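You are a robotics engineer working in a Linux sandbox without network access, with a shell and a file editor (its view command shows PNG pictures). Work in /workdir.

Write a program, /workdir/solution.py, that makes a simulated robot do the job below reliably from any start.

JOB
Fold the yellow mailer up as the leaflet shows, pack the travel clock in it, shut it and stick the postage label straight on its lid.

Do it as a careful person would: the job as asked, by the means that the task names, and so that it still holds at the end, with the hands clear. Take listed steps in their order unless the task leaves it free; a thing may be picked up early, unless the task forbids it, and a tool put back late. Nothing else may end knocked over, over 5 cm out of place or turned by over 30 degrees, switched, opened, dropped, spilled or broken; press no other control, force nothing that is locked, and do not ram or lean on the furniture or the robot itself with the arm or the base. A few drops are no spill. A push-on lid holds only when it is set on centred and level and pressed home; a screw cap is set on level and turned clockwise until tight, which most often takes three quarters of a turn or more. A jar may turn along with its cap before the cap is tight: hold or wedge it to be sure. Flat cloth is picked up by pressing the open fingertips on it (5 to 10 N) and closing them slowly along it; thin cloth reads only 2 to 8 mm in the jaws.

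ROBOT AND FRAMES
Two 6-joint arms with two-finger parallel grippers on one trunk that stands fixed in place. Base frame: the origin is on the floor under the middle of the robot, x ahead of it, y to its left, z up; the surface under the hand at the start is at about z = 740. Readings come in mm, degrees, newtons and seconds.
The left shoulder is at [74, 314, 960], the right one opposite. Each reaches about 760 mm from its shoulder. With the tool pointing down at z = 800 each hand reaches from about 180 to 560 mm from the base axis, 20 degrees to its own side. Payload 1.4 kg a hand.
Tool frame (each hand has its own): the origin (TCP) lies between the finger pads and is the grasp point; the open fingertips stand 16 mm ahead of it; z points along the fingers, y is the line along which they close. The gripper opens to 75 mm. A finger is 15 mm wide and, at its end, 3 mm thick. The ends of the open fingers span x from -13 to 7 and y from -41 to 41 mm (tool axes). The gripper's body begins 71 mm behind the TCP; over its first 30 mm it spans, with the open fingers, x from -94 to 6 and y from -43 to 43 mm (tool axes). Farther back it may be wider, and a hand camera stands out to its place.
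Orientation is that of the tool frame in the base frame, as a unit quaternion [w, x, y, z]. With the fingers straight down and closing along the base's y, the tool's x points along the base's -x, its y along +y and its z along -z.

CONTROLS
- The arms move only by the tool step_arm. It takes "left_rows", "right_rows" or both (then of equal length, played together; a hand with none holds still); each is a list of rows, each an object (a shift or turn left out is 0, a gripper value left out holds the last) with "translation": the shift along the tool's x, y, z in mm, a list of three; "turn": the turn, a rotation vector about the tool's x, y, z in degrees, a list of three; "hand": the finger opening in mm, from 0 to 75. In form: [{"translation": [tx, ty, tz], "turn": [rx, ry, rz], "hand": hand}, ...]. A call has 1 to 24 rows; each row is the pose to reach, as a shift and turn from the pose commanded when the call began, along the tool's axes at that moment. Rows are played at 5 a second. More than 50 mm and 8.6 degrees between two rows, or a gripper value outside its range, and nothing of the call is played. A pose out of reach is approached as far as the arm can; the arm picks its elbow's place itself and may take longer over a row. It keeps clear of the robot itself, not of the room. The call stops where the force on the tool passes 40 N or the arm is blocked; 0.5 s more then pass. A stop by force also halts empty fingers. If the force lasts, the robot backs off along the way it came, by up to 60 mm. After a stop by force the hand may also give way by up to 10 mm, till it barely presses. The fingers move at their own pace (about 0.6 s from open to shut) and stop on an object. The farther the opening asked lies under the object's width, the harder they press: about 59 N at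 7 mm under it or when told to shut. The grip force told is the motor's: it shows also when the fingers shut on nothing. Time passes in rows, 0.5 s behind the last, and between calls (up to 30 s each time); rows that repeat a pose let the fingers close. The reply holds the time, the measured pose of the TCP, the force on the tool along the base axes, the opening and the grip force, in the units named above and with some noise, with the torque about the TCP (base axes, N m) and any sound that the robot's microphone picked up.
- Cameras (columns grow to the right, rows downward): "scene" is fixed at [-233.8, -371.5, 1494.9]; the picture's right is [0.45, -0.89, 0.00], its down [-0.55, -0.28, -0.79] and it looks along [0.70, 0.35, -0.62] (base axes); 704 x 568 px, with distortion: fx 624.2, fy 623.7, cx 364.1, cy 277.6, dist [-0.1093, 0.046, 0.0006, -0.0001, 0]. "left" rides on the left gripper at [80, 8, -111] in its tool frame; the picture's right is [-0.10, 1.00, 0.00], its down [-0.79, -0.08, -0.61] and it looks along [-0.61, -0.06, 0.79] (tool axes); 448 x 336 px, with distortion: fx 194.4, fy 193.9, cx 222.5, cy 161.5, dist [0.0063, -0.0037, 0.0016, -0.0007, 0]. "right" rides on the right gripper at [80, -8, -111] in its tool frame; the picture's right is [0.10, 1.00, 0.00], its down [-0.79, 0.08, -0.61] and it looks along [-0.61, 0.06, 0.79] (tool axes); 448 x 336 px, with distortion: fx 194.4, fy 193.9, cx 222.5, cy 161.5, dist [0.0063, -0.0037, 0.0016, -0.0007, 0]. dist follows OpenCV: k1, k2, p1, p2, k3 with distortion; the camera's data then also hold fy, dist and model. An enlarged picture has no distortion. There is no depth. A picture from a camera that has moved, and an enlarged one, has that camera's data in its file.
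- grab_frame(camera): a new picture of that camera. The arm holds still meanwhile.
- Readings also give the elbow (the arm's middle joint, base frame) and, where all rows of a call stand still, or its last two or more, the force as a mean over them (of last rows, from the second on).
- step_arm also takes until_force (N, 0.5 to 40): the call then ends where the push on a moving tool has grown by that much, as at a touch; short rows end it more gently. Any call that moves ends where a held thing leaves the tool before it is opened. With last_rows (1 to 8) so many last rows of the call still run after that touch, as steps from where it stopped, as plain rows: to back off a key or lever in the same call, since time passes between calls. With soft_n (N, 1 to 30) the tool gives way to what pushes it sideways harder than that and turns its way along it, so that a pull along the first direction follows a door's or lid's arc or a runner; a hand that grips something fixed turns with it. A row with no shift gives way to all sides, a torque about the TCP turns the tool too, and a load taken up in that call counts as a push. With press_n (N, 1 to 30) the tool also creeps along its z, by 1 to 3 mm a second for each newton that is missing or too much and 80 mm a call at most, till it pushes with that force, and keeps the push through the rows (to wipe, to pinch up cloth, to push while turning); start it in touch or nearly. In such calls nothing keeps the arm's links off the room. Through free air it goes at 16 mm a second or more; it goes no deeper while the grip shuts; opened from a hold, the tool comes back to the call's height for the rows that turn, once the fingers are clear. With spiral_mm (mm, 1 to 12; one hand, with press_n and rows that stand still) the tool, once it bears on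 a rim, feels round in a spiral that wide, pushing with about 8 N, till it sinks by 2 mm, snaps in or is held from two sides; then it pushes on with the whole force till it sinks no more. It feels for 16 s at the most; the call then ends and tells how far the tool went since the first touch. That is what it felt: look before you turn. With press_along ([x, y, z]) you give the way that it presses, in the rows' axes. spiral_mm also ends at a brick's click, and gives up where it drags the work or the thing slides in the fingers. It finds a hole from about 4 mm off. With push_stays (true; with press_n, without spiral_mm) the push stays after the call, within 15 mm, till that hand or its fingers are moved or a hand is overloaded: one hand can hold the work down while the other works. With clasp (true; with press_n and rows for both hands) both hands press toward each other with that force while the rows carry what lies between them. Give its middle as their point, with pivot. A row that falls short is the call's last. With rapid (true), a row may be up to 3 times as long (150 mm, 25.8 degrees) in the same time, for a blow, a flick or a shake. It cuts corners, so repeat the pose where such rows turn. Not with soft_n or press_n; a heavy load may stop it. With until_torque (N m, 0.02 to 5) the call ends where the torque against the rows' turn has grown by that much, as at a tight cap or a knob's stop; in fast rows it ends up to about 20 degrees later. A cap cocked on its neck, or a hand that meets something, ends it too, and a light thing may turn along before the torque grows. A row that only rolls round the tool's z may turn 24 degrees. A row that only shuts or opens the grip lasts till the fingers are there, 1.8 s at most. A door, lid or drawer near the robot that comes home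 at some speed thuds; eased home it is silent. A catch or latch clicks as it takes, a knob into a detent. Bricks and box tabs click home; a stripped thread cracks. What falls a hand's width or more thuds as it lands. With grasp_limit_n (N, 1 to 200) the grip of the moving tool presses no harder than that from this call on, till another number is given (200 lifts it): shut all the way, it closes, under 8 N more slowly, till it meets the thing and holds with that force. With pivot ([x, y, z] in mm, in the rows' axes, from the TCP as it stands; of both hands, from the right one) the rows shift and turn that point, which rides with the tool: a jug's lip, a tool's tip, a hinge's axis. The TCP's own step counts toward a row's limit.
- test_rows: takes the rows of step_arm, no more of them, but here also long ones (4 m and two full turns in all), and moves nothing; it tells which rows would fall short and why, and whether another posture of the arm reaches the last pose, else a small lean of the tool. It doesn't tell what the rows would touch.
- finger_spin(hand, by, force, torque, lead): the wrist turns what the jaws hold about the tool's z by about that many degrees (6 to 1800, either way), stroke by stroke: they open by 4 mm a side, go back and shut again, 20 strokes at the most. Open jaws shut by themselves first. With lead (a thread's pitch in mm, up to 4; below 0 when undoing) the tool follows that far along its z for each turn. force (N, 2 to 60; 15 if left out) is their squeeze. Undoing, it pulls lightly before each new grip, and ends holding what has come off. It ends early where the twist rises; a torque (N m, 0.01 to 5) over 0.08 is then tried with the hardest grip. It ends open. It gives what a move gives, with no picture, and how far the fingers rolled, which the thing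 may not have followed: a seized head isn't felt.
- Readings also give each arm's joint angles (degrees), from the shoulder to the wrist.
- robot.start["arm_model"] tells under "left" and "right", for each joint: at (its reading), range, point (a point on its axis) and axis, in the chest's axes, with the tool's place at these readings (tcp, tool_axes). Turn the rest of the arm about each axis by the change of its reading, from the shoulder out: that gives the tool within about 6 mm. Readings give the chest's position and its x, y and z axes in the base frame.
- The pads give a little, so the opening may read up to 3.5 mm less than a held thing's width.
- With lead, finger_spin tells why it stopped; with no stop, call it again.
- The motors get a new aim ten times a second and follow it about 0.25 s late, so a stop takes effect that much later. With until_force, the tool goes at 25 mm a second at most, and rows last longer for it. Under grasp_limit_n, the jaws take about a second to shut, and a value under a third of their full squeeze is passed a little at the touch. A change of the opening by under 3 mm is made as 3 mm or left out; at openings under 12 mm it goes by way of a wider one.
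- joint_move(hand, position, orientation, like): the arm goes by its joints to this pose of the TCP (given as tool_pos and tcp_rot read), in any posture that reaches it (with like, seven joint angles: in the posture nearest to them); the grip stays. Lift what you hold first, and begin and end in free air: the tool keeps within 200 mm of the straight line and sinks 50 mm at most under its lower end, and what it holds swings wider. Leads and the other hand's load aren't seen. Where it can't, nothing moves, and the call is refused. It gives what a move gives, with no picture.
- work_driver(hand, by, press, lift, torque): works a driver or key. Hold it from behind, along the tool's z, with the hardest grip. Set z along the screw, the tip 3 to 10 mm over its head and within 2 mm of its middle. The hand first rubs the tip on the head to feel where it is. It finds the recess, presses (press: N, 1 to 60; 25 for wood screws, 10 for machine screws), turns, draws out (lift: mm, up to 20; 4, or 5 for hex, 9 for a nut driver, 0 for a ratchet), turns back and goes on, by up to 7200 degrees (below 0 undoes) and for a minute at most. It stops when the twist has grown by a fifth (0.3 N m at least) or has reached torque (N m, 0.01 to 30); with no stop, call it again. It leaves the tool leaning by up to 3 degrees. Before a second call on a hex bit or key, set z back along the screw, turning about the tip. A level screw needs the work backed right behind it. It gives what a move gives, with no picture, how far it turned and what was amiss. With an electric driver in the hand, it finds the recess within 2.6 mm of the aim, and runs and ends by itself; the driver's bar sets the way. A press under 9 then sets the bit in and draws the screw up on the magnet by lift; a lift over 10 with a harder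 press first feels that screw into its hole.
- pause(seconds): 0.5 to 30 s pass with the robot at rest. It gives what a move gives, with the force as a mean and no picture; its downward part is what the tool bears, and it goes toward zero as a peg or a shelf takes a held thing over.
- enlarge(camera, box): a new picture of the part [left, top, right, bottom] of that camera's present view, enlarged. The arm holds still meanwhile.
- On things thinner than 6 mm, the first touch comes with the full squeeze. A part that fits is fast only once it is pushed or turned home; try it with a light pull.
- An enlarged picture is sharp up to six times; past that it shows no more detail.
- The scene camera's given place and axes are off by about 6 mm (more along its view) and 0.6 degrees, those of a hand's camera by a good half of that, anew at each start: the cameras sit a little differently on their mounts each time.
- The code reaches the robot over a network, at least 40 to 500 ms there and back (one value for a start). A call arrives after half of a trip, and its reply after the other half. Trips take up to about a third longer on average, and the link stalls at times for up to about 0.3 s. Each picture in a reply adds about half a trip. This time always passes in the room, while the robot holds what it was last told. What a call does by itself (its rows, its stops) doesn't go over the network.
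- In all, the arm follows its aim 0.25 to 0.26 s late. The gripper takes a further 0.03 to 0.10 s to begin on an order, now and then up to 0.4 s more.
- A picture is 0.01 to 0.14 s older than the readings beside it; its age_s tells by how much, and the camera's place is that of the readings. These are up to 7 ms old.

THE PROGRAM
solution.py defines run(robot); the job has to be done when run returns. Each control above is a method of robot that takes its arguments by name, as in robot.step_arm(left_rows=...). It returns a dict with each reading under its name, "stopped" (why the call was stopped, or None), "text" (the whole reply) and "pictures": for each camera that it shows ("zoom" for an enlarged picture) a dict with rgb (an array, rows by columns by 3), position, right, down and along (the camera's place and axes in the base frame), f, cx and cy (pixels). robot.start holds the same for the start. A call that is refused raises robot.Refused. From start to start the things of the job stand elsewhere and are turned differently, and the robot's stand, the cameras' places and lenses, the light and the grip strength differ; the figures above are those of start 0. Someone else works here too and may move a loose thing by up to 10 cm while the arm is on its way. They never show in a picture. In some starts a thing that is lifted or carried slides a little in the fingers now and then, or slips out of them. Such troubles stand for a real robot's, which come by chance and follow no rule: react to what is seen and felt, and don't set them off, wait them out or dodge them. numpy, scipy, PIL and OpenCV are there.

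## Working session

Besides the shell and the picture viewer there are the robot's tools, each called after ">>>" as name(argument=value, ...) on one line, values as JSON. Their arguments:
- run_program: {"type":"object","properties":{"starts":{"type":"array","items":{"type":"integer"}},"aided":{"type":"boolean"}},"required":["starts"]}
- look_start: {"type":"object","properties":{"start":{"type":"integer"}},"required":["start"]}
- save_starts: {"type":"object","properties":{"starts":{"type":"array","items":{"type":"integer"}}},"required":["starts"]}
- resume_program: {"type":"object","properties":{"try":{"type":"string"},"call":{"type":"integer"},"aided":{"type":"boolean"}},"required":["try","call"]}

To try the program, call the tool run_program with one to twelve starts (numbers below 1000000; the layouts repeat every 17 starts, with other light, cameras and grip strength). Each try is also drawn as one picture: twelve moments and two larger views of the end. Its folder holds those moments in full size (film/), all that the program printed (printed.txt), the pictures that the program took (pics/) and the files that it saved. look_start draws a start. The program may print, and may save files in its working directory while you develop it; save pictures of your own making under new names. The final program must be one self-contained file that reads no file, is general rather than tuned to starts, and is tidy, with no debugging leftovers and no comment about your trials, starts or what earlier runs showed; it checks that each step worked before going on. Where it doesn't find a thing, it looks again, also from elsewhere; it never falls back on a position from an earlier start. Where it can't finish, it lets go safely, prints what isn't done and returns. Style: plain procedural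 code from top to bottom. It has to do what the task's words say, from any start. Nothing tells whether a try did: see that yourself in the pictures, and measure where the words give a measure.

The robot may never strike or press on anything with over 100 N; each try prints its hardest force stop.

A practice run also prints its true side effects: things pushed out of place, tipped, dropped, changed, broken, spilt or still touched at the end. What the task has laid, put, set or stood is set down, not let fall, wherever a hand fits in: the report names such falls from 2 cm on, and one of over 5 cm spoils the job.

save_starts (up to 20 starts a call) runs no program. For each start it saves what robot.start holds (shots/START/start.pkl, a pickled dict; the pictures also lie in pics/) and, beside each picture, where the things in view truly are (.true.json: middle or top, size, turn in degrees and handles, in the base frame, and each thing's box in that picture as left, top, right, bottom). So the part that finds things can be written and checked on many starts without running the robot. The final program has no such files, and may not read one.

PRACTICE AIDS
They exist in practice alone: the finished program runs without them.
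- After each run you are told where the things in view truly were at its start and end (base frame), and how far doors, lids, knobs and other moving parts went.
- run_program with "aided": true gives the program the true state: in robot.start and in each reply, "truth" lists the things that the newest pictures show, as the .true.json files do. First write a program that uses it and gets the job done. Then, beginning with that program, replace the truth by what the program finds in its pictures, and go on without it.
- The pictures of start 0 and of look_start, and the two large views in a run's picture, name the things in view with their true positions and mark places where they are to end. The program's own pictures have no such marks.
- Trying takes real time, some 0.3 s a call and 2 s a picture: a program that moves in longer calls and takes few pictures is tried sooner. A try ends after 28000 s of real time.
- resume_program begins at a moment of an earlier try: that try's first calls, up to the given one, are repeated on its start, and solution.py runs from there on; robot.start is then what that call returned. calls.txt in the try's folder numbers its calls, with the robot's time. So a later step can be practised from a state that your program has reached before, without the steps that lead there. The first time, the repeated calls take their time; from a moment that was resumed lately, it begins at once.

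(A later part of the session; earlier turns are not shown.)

```bash
cd /workdir && cat src/c_vis.py src/d_blank.py src/e_cal.py
```

```text
# ---------------------------------------------------------------- cameras

def camera_pose(picture):
    R = np.array([picture['right'], picture['down'], picture['along']], float).T
    return pose(picture['position'], Rotation.from_matrix(R).as_matrix())


def pixels(view, c):
    """Pixels of points given in the camera's frame."""
    depth = np.maximum(c[..., 2], 1)
    x, y = np.clip(c[..., 0] / depth, -1.7, 1.7), np.clip(c[..., 1] / depth, -1.7, 1.7)
    if view.get('dist') is not None:
        k1, k2, p1, p2, k3 = view['dist']
        r2 = np.minimum(x * x + y * y, 2.5)
        g = 1 + k1 * r2 + k2 * r2 ** 2 + k3 * r2 ** 3
        x, y = x * g + 2 * p1 * x * y + p2 * (r2 + 2 * x * x), y * g + p1 * (r2 + 2 * y * y) + 2 * p2 * x * y
    return np.stack([view['f'] * x + view['cx'], view.get('fy', view['f']) * y + view['cy']], -1)


def project(view, points):
    return pixels(view, apply(inv(view['pose']), points))


def rays(view, points):
    """Directions through pixels, in the camera's frame."""
    K = np.array([[view['f'], 0, view['cx']], [0, view.get('fy', view['f']), view['cy']], [0, 0, 1.]])
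    dist = np.array(view['dist'], float) if view.get('dist') is not None else None
    q = cv2.undistortPoints(np.asarray(points, float).reshape(-1, 1, 2), K, dist)[:, 0]
    return np.c_[q, np.ones(len(q))]


def on_level(view, points, z):
    """Where the rays through pixels meet the level z."""
    d = rays(view, points) @ view['pose'][:3, :3].T
    return view['pose'][:3, 3] + d * ((z - view['pose'][2, 3]) / d[:, 2])[:, None]


def eye(side, read=None, cal=None):
    """Where the hand's camera truly is."""
    cal = S['cal'][side] if cal is None else cal
    return tool(side, read, cal) @ twist(cal[12:18]) @ S['mount'][side]


def look(camera, box=None):
    """A new picture, with the calibrated pose of its camera."""
    if box is None:
        view = dict(S['robot'].grab_frame(camera=camera)['pictures'][camera])
    else:
        view = dict(S['robot'].enlarge(camera=camera, box=[int(v) for v in box])['pictures']['zoom'])
    view['name'] = camera
    if camera == 'scene':
        view['pose'] = camera_pose(view)
    else:
        view['pose'], view['read'] = eye(camera), reading(camera)
    view['tools'] = {side: (tool(side), opening(side), joints(side)) for side in SIDES}
    keep(view)
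    return view


def sample(image, q):
    return map_coordinates(image, [q[..., 1], q[..., 0]], order=1, mode='nearest')


# ---------------------------------------------------------------- the mailer

# The mailer's frame: origin under the middle of its floor, x to the right, y toward the lid.
CARD = 3.0


def mirrored(half):
    return half + [(-x, y) for x, y in half[::-1]]


def make_panels():
    """name: (parent, point on the crease, axis that folds it up, outline), all on the flat blank."""
    panels = {
        'floor': (None, None, None, mirrored([(88.2, -51.5), (88.2, 51.5)])),
        'front': ('floor', (0, -51.5), -X, mirrored([(3, -89.2), (8, -92.2), (11.1, -99.6), (86.3, -99.6), (86.3, -51.5)])),
        'back': ('floor', (0, 51.5), X, mirrored([(86.3, 51.5), (86.3, 100.7)])),
        'lid': ('back', (0, 99.6), X, mirrored([(78.2, 99.6), (78.2, 200.5)])),
        'tuck': ('lid', (0, 199), X, mirrored([(72.8, 199), (72.8, 220.6), (71.2, 228.4), (66, 235.9), (59.9, 240), (50.8, 241.9)]))}
    sides = {
        'outer': ('floor', 88.2, [(88.2, -51.5), (95.3, -53), (137.8, -53), (137.8, 53), (95.3, 53), (88.2, 51.5)]),
        'top': ('outer', 136.2, [(136.2, -48.8), (143.1, -48.8), (143.1, 48.8), (136.2, 48.8)]),
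        'inner': ('top', 143.1, [(143.1, -48.8), (150, -48.6), (190.4, -45.7), (190.4, -10.1), (193.3, -8), (193.3, 8),
                                 (190.4, 10.1), (190.4, 45.7), (150, 48.6), (143.1, 48.8)]),
        'front ear': ('front', 84.9, [(84.9, -97.6), (108.2, -96.2), (133.1, -81.8), (133.1, -59), (129.3, -55.2), (84.9, -55.2)]),
        'back ear': ('back', 84.9, [(84.9, 55.2), (129.3, 55.2), (133.1, 59), (133.1, 81.8), (108.2, 96.2), (84.9, 97.6)]),
        'wing': ('lid', 76.6, [(76.6, 103), (83.8, 103.9), (89.4, 106.7), (97.5, 113.6), (104.1, 122), (110.3, 131.9),
                               (116.8, 145), (116.8, 179.4), (76.6, 194.2)])}
    for side in SIDES:
        s = SIGN[side]
        for name, (parent, x, outline) in sides.items():
            parent = parent if parent in panels else side + ' ' + parent
            panels[side + ' ' + name] = (parent, (s * x, 0), -s * Y, [(s * x, y) for x, y in outline][::s])
    return panels


PANELS = make_panels()


def panel_poses(angles):
    """For each panel, the pose that takes it from the flat blank to its place at these crease angles."""
    poses = {}
    for name, (parent, point, axis, _) in PANELS.items():
        poses[name] = poses[parent] @ about([*point, CARD / 2], axis, angles.get(name, 0)) if parent else np.eye(4)
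    return poses


def on_blank(x, y):
    return any(cv2.pointPolygonTest(np.float32(p[3]), (float(x), float(y)), False) >= 0 for p in PANELS.values())


def edge_points(outline, step):
    """Points along an outline, each with its outward normal."""
    outline = np.array(outline, float)
    points = []
    for a, b in zip(outline, np.roll(outline, -1, 0)):
        length = np.linalg.norm(b - a)
        count = int(length / step + .3) if length > 7 else 0
        points += [[*(a + (b - a) * (k + .5) / count), (b - a)[1] / length, (a - b)[0] / length] for k in range(count)]
    return points


def blank_rim():
    rim = np.array([e for p in PANELS.values() for e in edge_points(p[3], 5)
                    if not any(on_blank(e[0] + d * e[2], e[1] + d * e[3]) for d in (2, 5))])
    return np.c_[rim[:, :2], np.full(len(rim), CARD)], np.c_[rim[:, 2:], np.zeros(len(rim))]


RIM, RIM_OUT = blank_rim()


def yellow_mask(view):
    hsv = cv2.cvtColor(cv2.GaussianBlur(view['rgb'], (0, 0), .8), cv2.COLOR_RGB2HSV)
    return (hsv[..., 0] > 14) & (hsv[..., 0] < 34) & (hsv[..., 1] > 130) & (hsv[..., 2] > 60)


def search_blank(views):
    """Rough pose of the flat blank: the best overlap of its shape with the yellow in the pictures."""
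    cell = 4
    x, y = np.meshgrid(np.arange(0, 900, cell), np.arange(-600, 700, cell))
    ground = np.dstack([x, y, np.full(x.shape, TABLE + CARD)])
    votes = np.zeros(x.shape, np.float32)
    for view in views:
        vote = np.where(yellow_mask(view), 1., -1. * (view['rgb'].min(2) > 100)).astype(np.float32)
        q = project(view, ground).astype(np.float32)
        votes += cv2.remap(vote, q[..., 0], q[..., 1], cv2.INTER_LINEAR)
    best = (0, None)
    for yaw in range(0, 360, 3):
        shape = np.zeros((131, 131), np.float32)
        for panel in PANELS.values():
            cv2.fillPoly(shape, [np.int32(np.array(panel[3]) @ rot(Z, yaw)[:2, :2].T / cell + 65.5)], 1)
        _, score, _, (col, row) = cv2.minMaxLoc(cv2.filter2D(votes, -1, shape / shape.sum(), borderType=cv2.BORDER_CONSTANT))
        if score > best[0]:
            best = (score, flat(x[row, col], y[row, col], yaw))
    return best[1] if best[0] > .4 else None


def strongest(profile, steps):
    """Place and height of each profile's peak."""
    k, i = np.clip(profile.argmax(1), 1, profile.shape[1] - 2), np.arange(len(profile))
    bend = np.minimum(profile[i, k - 1] - 2 * profile[i, k] + profile[i, k + 1], -1e-6)
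    return steps[k] + (steps[1] - steps[0]) * np.clip(.5 * (profile[i, k - 1] - profile[i, k + 1]) / bend, -1, 1), profile[i, k]


def fit_blank(view, M, reaches=(25, 15, 8, 4, 3)):
    """Fit the flat blank's rim in one picture. Gives its pose in the camera's frame and that pose's weights."""
    rgb = view['rgb'].astype(np.float32)
    tint = cv2.GaussianBlur(rgb[..., :2].mean(2) - rgb[..., 2], (0, 0), .6)
    mask = yellow_mask(view)
    if mask.sum() < 1000:
        return None
    level, light, size = np.median(tint[mask]), rgb.max(2), np.array(tint.shape[::-1])
    C = inv(view['pose']) @ M
    for reach in reaches:
        q = pixels(view, apply(C, RIM))
        along = pixels(view, apply(C, RIM + np.cross(Z, RIM_OUT))) - q
        normal = along[:, ::-1] * [-1, 1] / (np.linalg.norm(along, axis=1)[:, None] + 1e-9)
        steps = np.arange(-reach - 3, reach + 3.1, .5)
        line = q[:, None] + steps[:, None] * normal[:, None]
        t, b = sample(tint, line), sample(light, line)
        shift, height = strongest((t[:, 4:-8] - t[:, 8:-4]) * (b[:, 12:] > .6 * b[:, :-12]), steps[6:-6])
        edge = q + shift[:, None] * normal
        ok = (height > .25 * level) & (apply(C, RIM)[:, 2] > 20) & (edge > 3).all(1) & (edge < size - 4).all(1)
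        if ok.sum() < 25:
            return None

        def misses(d):
            return np.r_[((pixels(view, apply(C @ twist(d), RIM[ok])) - edge[ok]) * normal[ok]).sum(1), .02 * d]
        fit = least_squares(misses, np.zeros(6), loss='cauchy', f_scale=max(.4, reach / 6))
        C = C @ twist(fit.x)
    if (np.abs(fit.fun[:-6]) < .5).sum() < max(25, .65 * ok.sum()):
        return None
    return C, np.linalg.inv(fit.jac.T @ fit.jac) * .5 ** 2


# ---------------------------------------------------------------- calibration

def finger_corners(gap):
    """The corners of the two fingertips that stand out in the hand camera's picture."""
    return np.array([[5.8, -gap / 2 - 1.3, 16], [5.8, gap / 2 + 1.3, 16]])


def sight_fingertips(side):
    """Rays from the hand's camera to its two fingertips, or None against a dark background."""
    corners = apply(inv(S['mount'][side]), finger_corners(opening(side)))
    col, row = pixels(S['robot'].start['pictures'][side], corners).mean(0)
    view = look(side, [col - 76, row - 57, col + 76, row + 57])
    zoom = view['f'] / S['robot'].start['pictures'][side]['f']
    found = []
    for q in pixels(view, corners):
        left, top = np.maximum(q - zoom * np.array([20, 18]), 0).astype(int)
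        patch = view['rgb'][top:top + int(42 * zoom), left:left + int(40 * zoom)].max(2)
        patch = cv2.resize(cv2.GaussianBlur(patch, (0, 0), .7), None, fx=3, fy=3, interpolation=cv2.INTER_CUBIC)
        dark, bright = np.percentile(patch, [5, 70])
        labels = cv2.connectedComponents(np.uint8(patch < (dark + bright) / 2))[1]
        if bright - dark < 40 or not labels[-1].any():
            return None
        rows, cols = np.nonzero(labels == np.bincount(labels[-1][labels[-1] > 0]).argmax())
        if rows.min() == 0:
            return None
        found.append([left + (cols[rows < rows.min() + 3 * zoom].mean() + .5) / 3 - .5, top + rows.min() / 3 - .5])
    seen = rays(view, found)[:, :2]
    expected = corners[:, :2] / corners[:, 2:]
    gap = np.abs(np.diff(seen - expected, axis=0)[0])
    return (seen, opening(side)) if gap[0] < .06 and gap[1] < .015 else None


def fit_calibration(sights, tips):
    """Fit both arms' errors, their cameras' mounts and the blank's place to all sightings."""
    count, M0 = len(CAL_SPREAD), S['M']

    def arm_misses(side, x, M):
        cal = x * CAL_SPREAD
        misses = [x] + [weight @ untwist(inv(eye(side, read, cal) @ C) @ M) for read, C, weight in sights[side]]
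        for seen, gap in tips[side]:
            c = apply(inv(twist(cal[12:18]) @ S['mount'][side]), finger_corners(gap))
            misses.append((c[:, :2] / c[:, 2:] - seen).ravel() / .0012)
        return np.concatenate(misses)

    def misses(x):
        M = M0 @ flat(*x[-3:], z=0)
        return np.r_[arm_misses('left', x[:count], M), arm_misses('right', x[count:-3], M), x[-3:] / 30]
    first = np.r_[S['cal']['left'] / CAL_SPREAD, S['cal']['right'] / CAL_SPREAD, 0, 0, 0]
    fit = least_squares(misses, first, loss='soft_l1', f_scale=2.5, max_nfev=15)
    S['M'] = M0 @ flat(*fit.x[-3:], z=0)
    for side, x in zip(SIDES, (fit.x[:count], fit.x[count:-3])):
        before = tool(side)
        S['cal'][side] = x * CAL_SPREAD
        S['aim'][side] = tool(side) @ inv(before) @ S['aim'][side]
    note('cal', round(fit.cost), len(fit.fun), S['M'][:3, 3], yaw_of(S['M']), S['cal']['left'][:6], S['cal']['right'][:6])


def lookout(side, heading=40):
    return tip_at([290, -SIGN[side] * 210 + 30, 945], hand_axes(side, heading, -5))


def find_blank():
    for heading in (40, 10, 70):
        move(lookout('left', heading), lookout('right', heading), hands=(75, 75))
        for side in SIDES:
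            learn_lag(side)
        views = [look(side) for side in SIDES]
        rough = search_blank(views)
        for view in views:
            fit = fit_blank(view, rough) if rough is not None else None
            if fit:
                T = view['pose'] @ fit[0]
                S['M'] = flat(T[0, 3], T[1, 3], yaw_of(T))
                note('found', S['M'][:2, 3], round(yaw_of(T), 1))
                return views
    raise Failed('the flat mailer was not found')


def tour(side, count, height):
    """Look at the flat blank from several postures of one arm. Gives the pictures and sightings of the fingertips."""
    views, tips = [], []
    middle = flat(*np.clip(S['M'][:2, 3], [345, 20], [385, 130]), -90) @ inv(S['M'])
    for x, y, z, *posture in [(100, 0, 100, 45, 28, 0), (80, 0, 50, 0, 30, 15), (60, 40, 55, 25, 0, 0), (45, 20, 40, 90, 34, 0),
                              (40, 0, 60, 90, 34, 25), (45, 120, 50, 90, 35, 0), (90, 100, 60, 5, 20, 20), (150, 10, 55, 0, 5, 10),
                              (130, 0, 45, 75, 30, -10), (70, 40, 95, 90, 50, 0), (30, 30, 70, 90, 32, -35)][:count]:
        go(side, middle @ at(side, (x, y, z + height), *posture), hold=1)
        learn_lag(side)
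        views.append(look(side))
        if len(tips) < 2:
            tips += filter(None, [sight_fingertips(side)])
    go(side, lookout(side))
    return views, tips


def sight_blank(view):
    """The arm's readings for a picture, the blank's pose before its camera and the weights of that pose; or None."""
    fit = fit_blank({**view, 'pose': eye(view['name'], view['read'])}, S['M'])
    for tilt in ((5, 0), (-5, 0), (0, 5), (0, -5)):
        fit = fit or fit_blank({**view, 'pose': view['pose'] @ twist([0, 0, 0, *tilt, 0])}, S['M'])
    slack = np.diag([.4, .4, .3, .08, .08, .08]) ** 2
    return fit and (view['read'], fit[0], np.linalg.cholesky(np.linalg.inv(fit[1] + slack)).T)


def calibrate(count, height):
    """Calibrate both arms on the flat blank. The resting hand watches that the blank stays where it is meanwhile."""
    for _ in range(4):
        find_blank()
        views, tips, still = {}, {}, True
        for side in SIDES:
            before = look(OTHER[side])
            views[side], tips[side] = tour(side, count, height)
            after = look(OTHER[side])
            changed = (yellow_mask(before) != yellow_mask(after)) & (hand_mask(before) + hand_mask(after) == 0)
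            still = still and cv2.erode(np.uint8(changed), np.ones((3, 3))).sum() < .02 * yellow_mask(before).sum()
        for _ in range(2 * still):
            sights = {side: list(filter(None, map(sight_blank, views[side]))) for side in SIDES}
            note('sights', [(len(sights[side]), len(tips[side])) for side in SIDES])
            fit_calibration(sights, tips)
            if all(len(sights[side]) >= .75 * count and tips[side] for side in SIDES):
                return
    raise Failed('the arms could not be calibrated')
```

```bash
cd /workdir && cat src/f_fit.py src/j_main.py dev/devtools.py dev/f.py dev/t.py
```

```text
# ---------------------------------------------------------------- following the mailer's shape

NAMES = list(PANELS)


def panel_map():
    """The number of the panel at each square millimetre of the flat blank."""
    raster = np.full((501, 501), -1, np.int32)
    for k, name in enumerate(NAMES):
        cv2.fillPoly(raster, [np.int32(np.array(PANELS[name][3]) + 250.5)], k)
    return raster


PANEL_MAP = panel_map()


def panel_at(points):
    cell = np.clip(points[..., :2] + 250.5, 0, 500).astype(int)
    return PANEL_MAP[cell[..., 1], cell[..., 0]]


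def panel_edges():
    """Points on all panels' outlines: place, outward normal, panel, and the crease that they lie on or -1."""
    rows = np.array([[*e, k] for k, name in enumerate(NAMES) for e in edge_points(PANELS[name][3], 5)])
    own, beyond = rows[:, 4].astype(int), panel_at(rows[:, :2] + 3.5 * rows[:, 2:4])
    parents = np.array([NAMES.index(PANELS[name][0] or 'floor') for name in NAMES])
    crease = np.where(beyond < 0, -1, np.where(parents[own] == beyond, own, np.where(parents[beyond] == own, beyond, -1)))
    return np.c_[rows[:, :2], np.full(len(rows), CARD / 2)], np.c_[rows[:, 2:4], np.zeros(len(rows))], own, crease


EDGE, EDGE_OUT, EDGE_PANEL, EDGE_CREASE = panel_edges()


def fill_convex(mask, view, points, value=1):
    c = apply(inv(view['pose']), points)
    if (c[:, 2] > 5).any():
        cv2.fillConvexPoly(mask, cv2.convexHull(np.int32(np.round(pixels(view, c)))), value)


def hand_mask(view):
    """Where the two hands are in a picture."""
    mask = np.zeros(view['rgb'].shape[:2], np.uint8)
    for side, (T, gap, _) in view['tools'].items():
        for k, part in enumerate(hand_parts(gap)):
            if side != view['name'] or k not in (1, 2):
                fill_convex(mask, view, apply(T, part))
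    return cv2.dilate(mask, np.ones((7, 7), np.uint8))


def prepare(view):
    rgb = cv2.GaussianBlur(view['rgb'].astype(np.float32), (0, 0), .6)
    light = rgb[..., :2].mean(2) + 10
    view['tint'] = np.clip(((light - 10 - rgb[..., 2]) / light - .22) / .36, 0, 1)
    view['shade'], view['yellow'], view['hands'] = np.log(light), yellow_mask(view), hand_mask(view)
    return view


def placed_edges(angles, faces, chosen=slice(None)):
    """The edge points on the given faces (+1: the inside) and their outward normals, in the mailer's frame."""
    T = np.array(list(panel_poses(angles).values()))[EDGE_PANEL[chosen]]
    points = EDGE[chosen] + np.outer(faces, Z) * CARD / 2
    return np.einsum('nij,nj->ni', T[:, :3, :3], points) + T[:, :3, 3], np.einsum('nij,nj->ni', T[:, :3, :3], EDGE_OUT[chosen])


def shape_mask(view, M, angles):
    """Where the mailer should be in a picture."""
    mask = np.zeros(view['yellow'].shape, np.uint8)
    for name, T in panel_poses(angles).items():
        for z in (0, CARD / 2, CARD):
            cv2.fillPoly(mask, [np.int32(project(view, apply(M @ T, [(x, y, z) for x, y in PANELS[name][3]])) * 8)], 1, shift=3)
    return mask


def shown_edges(view, M, angles):
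    """The edge points that a picture should show: numbers, faces, pixels, outward directions, and which are on the outline."""
    eye, backs = apply(inv(M), view['pose'][:3, 3]), [inv(T) for T in panel_poses(angles).values()]
    eyes = np.array([apply(B, eye) for B in backs]) - Z * CARD / 2
    near = np.sign(eyes[EDGE_PANEL, 2])
    points, out = placed_edges(angles, near)
    bent = np.array([abs(angles.get(name, 0)) > 30 for name in NAMES] + [True])
    ok = bent[EDGE_CREASE] & (np.abs(eyes[EDGE_PANEL, 2]) > .04 * np.linalg.norm(points - eye, axis=1))
    for k, B in enumerate(backs):
        p = apply(B, points) - Z * CARD / 2
        crossing = p + (eyes[k] - p) * (p[:, 2] / (p[:, 2] - eyes[k, 2] + 1e-9))[:, None]
        ok &= ~((p[:, 2] * eyes[k, 2] < 0) & (panel_at(crossing) == k))
    faces = np.where((((eye - points) * out).sum(1) > 0) & (EDGE_CREASE < 0), 0, near)
    points = placed_edges(angles, faces)[0]
    C = inv(view['pose']) @ M
    q = pixels(view, apply(C, points))
    ok &= (apply(C, points)[:, 2] > 20) & (q > 6).all(1) & (q < np.array(view['tint'].shape[::-1]) - 7).all(1)
    chosen = np.nonzero(ok)[0]
    chosen = chosen[view['hands'][np.int32(q[chosen, 1]), np.int32(q[chosen, 0])] == 0]
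    points, out, q = points[chosen], out[chosen], q[chosen]
    face_normals = np.array([B[2, :3] for B in backs])[EDGE_PANEL[chosen]]
    normal = (pixels(view, apply(C, points + np.cross(face_normals, out))) - q)[:, ::-1] * [-1, 1] * near[chosen, None]
    normal /= np.linalg.norm(normal, axis=1)[:, None] + 1e-9
    return chosen, faces[chosen], q, normal, sample(shape_mask(view, M, angles), q + 2 * normal) == 0


def edge_steps(view, q, normal, outline, reach):
    """Along each normal, where the yellow ends (on the outline) or its shade changes (within it), and how clearly."""
    steps = np.arange(-reach - 1, reach + 1.1, .5)
    line = q[:, None] + steps[:, None] * normal[:, None]
    tint, shade = sample(view['tint'], line), sample(view['shade'], line)
    fall = np.where(outline[:, None], tint[:, :-4] - tint[:, 4:], 1.5 * np.abs(shade[:, :-4] - shade[:, 4:]) * tint[:, :-4] * tint[:, 4:])
    return strongest(fall * (1 - .3 * np.abs(steps[2:-2]) / reach), steps[2:-2])


def match(view, M, angles):
    """How well a shape of the mailer covers the yellow in a picture and lies on its edges."""
    _, _, q, normal, outline = shown_edges(view, M, angles)
    edges = (np.minimum(edge_steps(view, q, normal, outline, 2)[1], .3) - .15)[~outline].sum() / .15 if len(q) else 0
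    return 3 * edges - ((shape_mask(view, M, angles) != view['yellow']) & (view['hands'] == 0)).sum()


def scan_crease(views, name, candidates):
    """Set a crease to the angle that fits the pictures best."""
    S['angles'][name] = float(max(candidates, key=lambda a: sum(match(v, S['M'], {**S['angles'], name: a}) for v in views)))


def refine(views, loose, reaches=(10, 6, 4, 3)):
    """Fit the mailer's place and its creases, the loose ones above all, to the pictures. Gives the share of the outline found."""
    M0, angles0 = S['M'], dict(S['angles'])
    names = [name for name in NAMES[1:] if (angles0[name] or name in loose) and name not in S['locked']]
    x = np.zeros(3 + len(names) + 6 * len(views))
    scale = np.r_[20, 20, 10, [8 if name in loose else 3 for name in names], [1, 1, 1, .25, .25, .25] * len(views)]

    def unpack(x):
        cameras = [v['pose'] @ twist(d) for v, d in zip(views, x[3 + len(names):].reshape(-1, 6))]
        return M0 @ flat(*x[:3], z=0), {**angles0, **{n: angles0[n] + d for n, d in zip(names, x[3:])}}, cameras

    def misses(x):
        M, angles, cameras = unpack(x)
        return np.concatenate([((pixels(v, apply(inv(C) @ M, placed_edges(angles, faces, chosen)[0])) - q) * normal).sum(1)
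                               for v, C, (chosen, faces, q, normal, _) in zip(views, cameras, found)])
    for reach in reaches:
        M, angles, cameras = unpack(x)
        found, shown = [], 1
        for view, C in zip(views, cameras):
            chosen, faces, q, normal, outline = shown_edges({**view, 'pose': C}, M, angles)
            shift, height = edge_steps(view, q, normal, outline, reach)
            found.append([a[height > .2] for a in (chosen, faces, q + shift[:, None] * normal, normal, outline)])
            shown += outline.sum()
        outline = np.concatenate([f[4] for f in found])
        r = misses(x)
        jac = np.array([(misses(x + .01 * e) - r) / .01 for e in np.eye(len(x))]).T
        step = np.zeros(len(x))
        for width in np.geomspace(reach, max(.8, reach / 4), 8):
            w = np.where(outline, 1, .25 * (reach < 5)) / (1 + ((r + jac @ step) / width) ** 2) ** 2
            step = -np.linalg.solve(jac.T * w @ jac + np.diag(6 / scale ** 2), jac.T @ (w * r) + 6 * x / scale ** 2)
        x = x + step
    S['M'], S['angles'], _ = unpack(x)
    return (np.abs(misses(x))[outline] < 1.5).sum() / shown


def relocate(views):
    """Search a wide area for the mailer in its known shape."""
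    points = placed_edges(S['angles'], np.zeros(len(EDGE)))[0][::5]
    shifts = np.array([(x, y, 0) for x in range(-150, 151, 6) for y in range(-150, 151, 6)])
    votes = [cv2.GaussianBlur(np.where(v['hands'], .7, v['yellow']).astype(np.float32), (0, 0), 3) for v in views]
    best = (0, S['M'])
    for turn in range(-48, 49, 6):
        M = S['M'] @ flat(0, 0, turn, 0)
        score = sum(sample(vote, project(v, apply(M, points) + shifts[:, None])).mean(1) for v, vote in zip(views, votes))
        best = max(best, (score.max(), pose(shifts[score.argmax()]) @ M), key=lambda b: b[0])
    S['M'] = best[1]


def stray_share(views):
    """The share of the mailer's yellow that lies outside its fitted shape."""
    stray, whole = 0, 1
    for view in views:
        shape = shape_mask(view, S['M'], S['angles'])
        parts = cv2.connectedComponents(np.uint8(view['yellow'] & (view['hands'] == 0)))[1]
        mailer = (parts > 0) & np.isin(parts, parts[shape > 0])
        stray += (mailer & (cv2.dilate(shape, np.ones((7, 7))) == 0)).sum()
        whole += mailer.sum()
    return stray / whole


def survey(views, ranges, shapes=()):
    """Bring the mailer's place and its creases up to date, and tell how well they fit the pictures (1 at best).

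    ranges tells which creases may have moved and how far; shapes are tried where the expected one does not fit."""
    M, shapes, results = S['M'], [S['angles'], *shapes], []
    for wide, angles in [(wide, angles) for wide in (False, True) for angles in shapes]:
        S['M'], S['angles'] = M, dict(angles)
        if wide:
            relocate(views)
        refine(views, (), (16, 10, 6))
        for name, (low, high) in ranges.items():
            scan_crease(views, name, np.arange(low, high + 1, 4))
        results.append((refine(views, ranges) - 3 * stray_share(views), S['M'], S['angles']))
        fitted(results[-1][0], stray_share(views), inv(M) @ S['M'])
        if results[-1][0] > .85:
            break
    score, S['M'], S['angles'] = max(results, key=lambda r: r[0])
    return score


def on_panel(name, x, y, z=CARD / 2, angles=None):
    """The frame of a panel at a point of it, in the base frame."""
    return S['M'] @ panel_poses({**S['angles'], **(angles or {})})[name] @ pose([x, y, z])




# ---------------------------------------------------------------- the job

def inspect(ranges=None):
    """Look at the mailer with both hands, from other places too if it is not made out."""
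    low = S['angles']['back'] < 55
    for aside, heading, distance in ((0, 45, 120), (25, 25, 150), (35, 65, 140)):
        move(*[watch(side, (70 + aside, 70 * low, 25), heading, 28, distance) for side in SIDES], hands=(75, 75))
        views = [prepare(look(side)) for side in SIDES]
        if survey(views, ranges or {}) > .7:
            return views
    raise Failed('the mailer is not in the shape expected')


def keep_in_place():
    """Bring the mailer back to the working place if it has wandered off."""
    off = inv(S['place']) @ S['M']
    if S['angles']['front'] > 65 and not (abs(off[0, 3]) < 12 and -7 < off[1, 3] < 18 and abs(yaw_of(off)) < 4):
        slide_box(S['place'])
        inspect()


def achieve(least, ranges, step, *args):
    """Repeat a step until the pictures show these creases folded at least so far."""
    for _ in range(3):
        keep_in_place()
        step(*args)
        inspect({**{name: (-8, 100) for name in least}, **ranges})
        if all(S['angles'][name] >= angle for name, angle in least.items()):
            return
    raise Failed('these parts would not stay folded: ' + ', '.join(least))


def table_edge(views):
    """How far ahead the table begins, in front of the working place."""
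    x, y = np.meshgrid(np.arange(210, max(apply(S['M'], RIM)[:, 0].min() + 20, 240), 2), np.arange(-40, 161, 20))
    edges = []
    for view in views:
        light = np.log(10 + sample(np.float32(view['rgb'].max(2)), project(view, np.dstack([x, y, np.full(x.shape, TABLE)]))))
        places, heights = strongest(light[:, 6:] - light[:, :-6], x[0, 3:-3])
        edges += list(np.where(heights > .15, places, 0))
    return np.median(edges)


def prepare_table():
    """Slide the blank to where both hands reach all round it, clear of the label feeder and of the clock."""
    calibrate(4, 45)
    feeder = apply(seek('right', spot_label, 'label'), [(e[0], e[1] + 39, 0) for e in edge_points(rectangle([120, 124]), 8)])
    clock = seek('left', spot_clock, 'clock')[:3, 3]
    S['edge'] = table_edge(find_blank())
    x = np.clip(S['edge'] + 52, 365, 380)
    least = np.max(feeder[:, 1] + np.interp(feeder[:, 0] - x, [5, 40, 170, 200], [282, 238, 226, 130]))
    most = clock[1] - np.interp(clock[0] - x, [70, 120], [265, 205])
    y = np.clip(max(least, min(50, most)), 0, 200)
    note('place', S['edge'], least, most, x, y)
    if y > most:
        move_clock([x + 120, max(clock[1], y + 225)])
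        find_blank()
    S['place'] = flat(x, y, -90)
    slide_blank(flat(x - 15, y, -90))
    calibrate(11, 0)


def raise_walls():
    achieve({'left wing': 30}, {}, raise_wing)
    achieve({'back': 22, 'front': 11}, {'left wing': (20, 72)}, break_creases)
    achieve({'back': 70}, {'lid': (-8, 24), 'left wing': (20, 72)}, set_back_wall)
    achieve({'front': 70}, {}, set_front_wall)


def close_sides():
    for side in SIDES:
        achieve({side + ' front ear': 66, side + ' back ear': 66}, {side + ' wing': (-20, 60)}, fold_ears, side)
    for side in SIDES[::-1]:
        achieve({side + ' outer': 25}, {}, raise_side_wall, side)
        achieve({side + ' outer': 80}, {}, lock_side_wall, side)


def pack():
    S['place'] = flat(min(S['place'][0, 3], 380), np.clip(S['place'][1, 3], 20, 90), -90)
    for _ in range(4):
        keep_in_place()
        pack_clock()
        if clock_packed(inspect()):
            return
    raise Failed('the clock did not get into the mailer')


def shut():
    for side in SIDES:
        achieve({side + ' wing': 68}, {}, fold_wing, side)
    achieve({'lid': 84}, {}, shut_lid)


def stick_label():
    for _ in range(3):
        L = take_label()
        if L is not None:
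            lay_label(L)
            if all(fit_label(view, label_goal()) is None for view in inspect()):
                raise Failed('the label does not lie flat on the lid')
            return
    raise Failed('the label could not be taken from the feeder')


def let_go():
    """Open both hands and take them up and away."""
    for side in SIDES:
        resync(side)
        grip(side, min(opening(side) + 25, 75), 3, grasp_limit_n=200)
        go(side, raised(S['aim'][side] @ pose(-40 * Z), 30))
    move(*[tip_at([300, 50 - SIGN[side] * 270, 970], hand_axes(side, 20, 15)) for side in SIDES], hands=(75, 75))


def run(robot):
    steps = [(prepare_table, 'laying out the blank'), (raise_walls, 'raising the front and back walls'),
             (close_sides, 'closing the side walls'), (pack, 'packing the clock'), (shut, 'shutting the lid'),
             (stick_label, 'sticking on the label')]
    begin(robot)
    try:
        while steps:
            steps[0][0]()
            steps.pop(0)
        print('The mailer is folded, packed, shut and labelled.')
    except (Failed, robot.Refused) as trouble:
        print('Stopped: %s. Not done: %s.' % (trouble, ', '.join(name for _, name in steps)))
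    let_go()
import pickle, os, sys, time
np.set_printoptions(suppress=True, precision=2, linewidth=200)
DEV = {'calls': 0, 'truth': {}, 'out': None}
SHORT = {'front wall': 'F', 'back wall': 'B', 'lid': 'L', 'tuck flap': 'T'}
for _s in ('left', 'right'):
    for _n, _k in (('outer wall', 'o'), ('wall top', 't'), ('inner wall', 'i'), ('front ear', 'fe'), ('back ear', 'be'), ('lid wing', 'w')):
        SHORT[_s + ' ' + _n] = _s[0] + _k


STAGES = 'calibrate slide_blank slide_box move_clock raise_wing break_creases set_back_wall set_front_wall fold_ears raise_side_wall roll_side_wall pinch_side_wall seat_tab lock_side_wall inspect fold_wing fork_tuck shut_lid take_clock pack_clock take_label lay_label'


def note(*a):
    if DEV['out'] is None:
        DEV['out'] = open('notes.txt', 'a')
    print(*a, file=DEV['out'], flush=True)


class Spy:
    def __init__(self, robot):
        self.robot = robot; self.start = robot.start; self.Refused = robot.Refused
        self.take(robot.start)

    def take(self, r):
        DEV['truth'] = {t['name']: t for t in r.get('truth', [])}
        DEV.setdefault('seen', {}).update(DEV['truth'])
        DEV.setdefault('things', {}).update({n: t for n, t in DEV['truth'].items() if n in ('travel clock', 'label feeder', 'postage label')})

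    def __getattr__(self, name):
        def call(**kw):
            r = getattr(self.robot, name)(**kw)
            DEV['calls'] += 1
            self.take(r)
            return r
        return call


def truth_text():
    T = DEV['truth']
    if 'yellow mailer' not in T:
        return ''
    m = T['yellow mailer']
    head = 'M %g %g %g y%g t%g ' % (*m['centre'], m['yaw'], m['tilt'])
    head, DEV['head'] = head if head != DEV.get('head') else '', head
    last, out = DEV.setdefault('last', {}), []
    for n, k in SHORT.items():
        if 'yellow mailer ' + n in T and abs(T['yellow mailer ' + n]['now'] - last.get(k, 0)) > DEV.get('step', 1.5):
            last[k] = T['yellow mailer ' + n]['now']; out.append('%s=%d' % (k, round(last[k])))
    return head + '| ' + ' '.join(out)


def truth_M():
    m = DEV['truth']['yellow mailer']
    return flat(m['centre'][0], m['centre'][1], m['yaw'])


def heard():
    r = S['reply']
    known = ('time', 'left_', 'right_', 'chest', 'left joints allow', 'right joints allow')
    extra = [l for l in r['text'].split('\n') if not l.startswith(known)]
    if 'M' in S:
        Mi = inv(S['M'])
        o = '#%d t%.0f ' % (DEV['calls'], r['time'])
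        for side in SIDES:
            P = DEV.get('point', {}).get(side, TIP)
            p = apply(Mi @ tool(side), P)
            moved = np.linalg.norm(p - DEV.get(side, 0)) > 2 or np.abs(S['cmd'][side] - DEV.get(side + 'c', 0)).max() > .01 or abs(opening(side) - DEV.get(side + 'o', 0)) > .5
            if moved:
                DEV[side] = p; DEV[side + 'c'] = S['cmd'][side]; DEV[side + 'o'] = opening(side)
                o += '%s(%.0f %.0f %.0f) e(%.0f %.0f %.0f) f(%.0f %.0f %.0f) o%.1f ' % (side[0].upper(), *p, *(p - apply(Mi @ S['aim'][side], P)), *felt(side), opening(side))
        note(o.replace('-0 ','0 ').replace('-0)','0)'), truth_text(), warnings(), *extra)
    if DEV.get('strict') and (r['stopped'] and 'held thing' not in r['stopped'] or 'out of reach' in r['text']):
        raise SystemExit('stopped')


def keep(view):
    d = {k: v for k, v in view.items()}
    d['rgb'] = cv2.imencode('.png', view['rgb'])[1]
    d['truth'] = DEV['truth']; d['M'] = S.get('M'); d['angles'] = dict(S.get('angles', {}))
    os.makedirs('views', exist_ok=True)
    pickle.dump(d, open('views/%04d_%s.pkl' % (DEV['calls'], view['name']), 'wb'))


def shot(centre=(0, 0, 30), size=170, hands=()):
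    v = dict(S['scene0']); v['pose'] = camera_pose(v)
    c = apply(S['M'], centre); q = project(v, c); w = size * v['f'] / np.linalg.norm(c - v['pose'][:3, 3])
    look('scene', [max(0, q[0] - w), max(0, q[1] - .8 * w), min(704, q[0] + w), min(568, q[1] + .8 * w)])
    for h in hands:
        look(h)


def checkpoint(name):
    state = {k: v for k, v in S.items() if k != 'robot'}
    state['reply'] = {k: v for k, v in S['reply'].items() if k != 'pictures'}
    pickle.dump((state, DEV['calls'], S['robot'].start), open('cp_%s.pkl' % name, 'wb'))


def staged(f):
    def g(*a, **k):
        r = f(*a, **k)
        checkpoint(DEV['calls'])
        if 'DRY' not in globals():
            note('==', f.__name__, *[v for v in a if isinstance(v, str)], DEV['calls'], r if isinstance(r, (int, float)) else '')
        return r
    g.__name__ = f.__name__
    return g


def dev_begin(robot, restore=None):
    spy = Spy(robot)
    for n in STAGES.split():
        if n in globals():
            globals()[n] = staged(globals()[n])
    if restore:
        state, DEV['calls'], spy.start = pickle.load(open('/workdir/runs/%s/cp_%s.pkl' % restore, 'rb'))
        S.update(state); S['robot'] = spy
    else:
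        begin(spy)
        S['scene0'] = robot.start['pictures']['scene']


def zoom(side, p, size=40):
    v = dict(S['robot'].start['pictures'][side])
    v['pose'] = camera_pose(v) if side == 'scene' else tool(side) @ twist(S['cal'][side][12:18]) @ S['mount'][side]
    c = apply(S['M'], p); q = project(v, c); w = max(size * v['f'] / np.linalg.norm(c - v['pose'][:3, 3]), 20)
    H, W = v['rgb'].shape[:2]
    w = min(w, W / 2 - 1)
    q = np.clip(q, [w, .75 * w], [W - w, H - .75 * w])
    return look(side, [q[0] - w, q[1] - .75 * w, q[0] + w, q[1] + .75 * w])


TRUE = {'front': 'front wall', 'back': 'back wall', 'lid': 'lid', 'tuck': 'tuck flap'}
for _s in ('left', 'right'):
    for _n, _k in (('outer wall', 'outer'), ('wall top', 'top'), ('inner wall', 'inner'), ('front ear',) * 2, ('back ear',) * 2, ('lid wing', 'wing')):
        TRUE[_s + ' ' + _k] = _s + ' ' + _n


def fitted(score, stray, D):
    T = DEV.get('seen', {}); last = DEV.setdefault('fit', {}); out = []
    for n, a in S['angles'].items():
        t = T.get('yellow mailer ' + TRUE[n], {}).get('now')
        if abs(a - last.get(n, 0)) > 4 or t is not None and abs(t - a) > 6 and n not in S['locked']:
            last[n] = a; out.append('%s=%.0f/%s' % (SHORT[TRUE[n]], a, '' if t is None else round(t)))
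    note('  fit %.2f s%.3f d(%.0f %.0f %.1f)' % (score, stray, *D[:2, 3], yaw_of(D)), *out)


def felt(side):
    q = joints(side)
    T, p, a = chain(side, q)
    goal = T @ inv(read_pose(side)) @ S['cmd'][side]
    c = q.copy()
    for _ in range(5):
        U, p2, a2 = chain(side, c)
        c += np.linalg.lstsq(np.c_[np.radians(np.cross(a2, U[:3, 3] - p2)), a2].T, np.r_[goal[:3, 3] - U[:3, 3], rotvec(goal[:3, :3] @ U[:3, :3].T)], rcond=1e-3)[0]
    behind = c - q - S['lag'][side][1] * weight_torque(side, q) - S['lag'][side][2] - S['lag'][side][0] * S['way'][side]
    give = np.degrees(np.cross(a, apply(T, TIP) - p) / 1000 / STIFFNESS[:, None])
    return S['M'][:3, :3].T @ np.linalg.lstsq(give, behind, rcond=None)[0]


def cloud(gap):
    key = ('cloud', round(gap))
    if key not in DEV:
        out = []
        for part in hand_parts(gap):
            c = part.reshape(2, 2, 2, 3)
            n = [2 + int(np.linalg.norm(np.diff(c, axis=k), axis=3).max() / 9) for k in range(3)]
            w = [np.c_[1 - np.linspace(0, 1, k), np.linspace(0, 1, k)] for k in n]
            g = np.einsum('ia,jb,kc,abcd->ijkd', *w, c)
            m = np.ones(n, bool); m[1:-1, 1:-1, 1:-1] = False
            out.append(g[m])
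        DEV[key] = np.concatenate(out)
    return DEV[key]


def warn(key, value):
    w = DEV.setdefault('warn', {})
    w[key] = min(w.get(key, 1e9), value)


def warnings():
    return ' '.join('!%s=%.0f' % kv for kv in DEV.pop('warn', {}).items())


def planned(goals):
    from scipy.spatial import cKDTree
    P = {}
    for side in SIDES:
        T, gap = goals[side][:2] if side in goals else (S['aim'][side], None)
        gap = S['hand'][side] if gap is None else gap
        c = cloud(gap)
        U, p, a = true_chain(side, S['q'][side], S['cal'][side], weight_torque(side, S['q'][side]))
        push = goals[side][2] if side in goals else S['push'][side]
        Uc, pc, ac = chain(side, S['q'][side] + np.degrees(np.cross(a, apply(U, TIP) - p) @ push / 1000 / STIFFNESS))
        ball = np.array([unit(v) for v in np.random.RandomState(0).randn(40, 3)]) * 45
        pm, am = (pc, ac) if side in goals else chain(side, S['q'][side])[1:]
        ax = -SIGN[side] * am[4]; e = unit(np.cross(ax, [.3, .2, 1])); g = np.cross(ax, e)
        motor = [pm[4] + h * ax + k * (cosd(t) * e + sind(t) * g) for h in (-30, 5, 38) for t in range(0, 360, 20) for k in (38, 19)]
        P[side] = np.concatenate([apply(T, c), motor] + [ball + x for x in (p[3], (p[3] + p[4]) / 2, (2 * p[3] + p[2]) / 3)])
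        if side in goals:
            short = np.linalg.norm(untwist(inv(U) @ T))
            if short > 2:
                warn(side[0] + 'short', -short)
            low = P[side][:len(c)][c[:, 2] < -30, 2].min() - TABLE
            if low < 10:
                warn(side[0] + 'table', low)
            C = apply(Uc, c)
            x = np.r_[C[C[:, 2] < 845, 0], 999].min()
            if x < 160:
                warn(side[0] + 'slab', x)
            if 'DRY' in globals():
                from scipy.spatial import ConvexHull
                if ('hull', round(gap)) not in DEV:
                    DEV['hull', round(gap)] = [ConvexHull(part).equations for part in hand_parts(gap)]
                for name, U in panel_poses(S['angles']).items():
                    if ('grid', name) not in DEV:
                        r, k = np.nonzero(PANEL_MAP[::3, ::3] == NAMES.index(name))
                        DEV['grid', name] = np.c_[k * 3 - 250, r * 3 - 250, np.full(len(r), 1.5)]
                    g = apply(inv(T) @ S['M'] @ U, DEV['grid', name])
                    depth = min((g @ e[:, :3].T + e[:, 3]).max(1).min() for e in DEV['hull', round(gap)])
                    if depth < 1.5:
                        warn(side[0] + ':' + (SHORT[TRUE[name]] if name in TRUE else name), depth)
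            for name, t in DEV.get('things', {}).items():
                d = np.linalg.norm(np.maximum(np.abs(apply(inv(flat(*t['centre'][:2], t['yaw'], t['centre'][2])), P[side])) - np.array(t['size']) / 2, 0), axis=1).min()
                if d < 10:
                    warn(side[0] + name.split()[1], d)
    dd, ii = cKDTree(P['left']).query(P['right'], distance_upper_bound=30)
    d = dd.min()
    if d < 14:
        if DEV.get('where'):
            print('   near', apply(inv(S['M']), P['right'][dd.argmin()]), len(P['left']) - ii[dd.argmin()], len(dd) - dd.argmin())
        warn('hands', d)


def okay(side, T, gap=0, floor=8):
    c = hand_parts(gap).reshape(-1, 3)
    return apply(T, c[c[:, 2] < -30])[:, 2].min() > TABLE + floor and wrist_points(side, T, gap) is not None


def span(values, test):
    good = [v for v in values if test(v)]
    return '%d..%d' % (good[0], good[-1]) if good else '-'




def dry(**a):
    if 'DRY' in globals():
        S['angles'].update({n: a[SHORT[TRUE[n]]] for n in TRUE if SHORT[TRUE[n]] in a})


def full(robot):
    spy = Spy(robot)
    for n in STAGES.split():
        globals()[n] = staged(globals()[n])
    DEV['step'] = 2
    DEV['point'] = {s: pad(s) for s in SIDES}
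    S['scene0'] = robot.start['pictures']['scene']
    main(spy)


main = run
run = full
def run(robot):
    dev_begin(robot,('027_start8','placed'))
    S.update(angles=dict.fromkeys(NAMES[1:], 0),clicks=0,M=flat(355,70,-90),place=flat(365,50,-90)); DEV['quiet']=-2.5
    raise_walls(); close_sides(); pack(); shut(); stick_label()
    pickle.dump(DEV['rec'],open('/tmp/rec.pkl','wb'))
```

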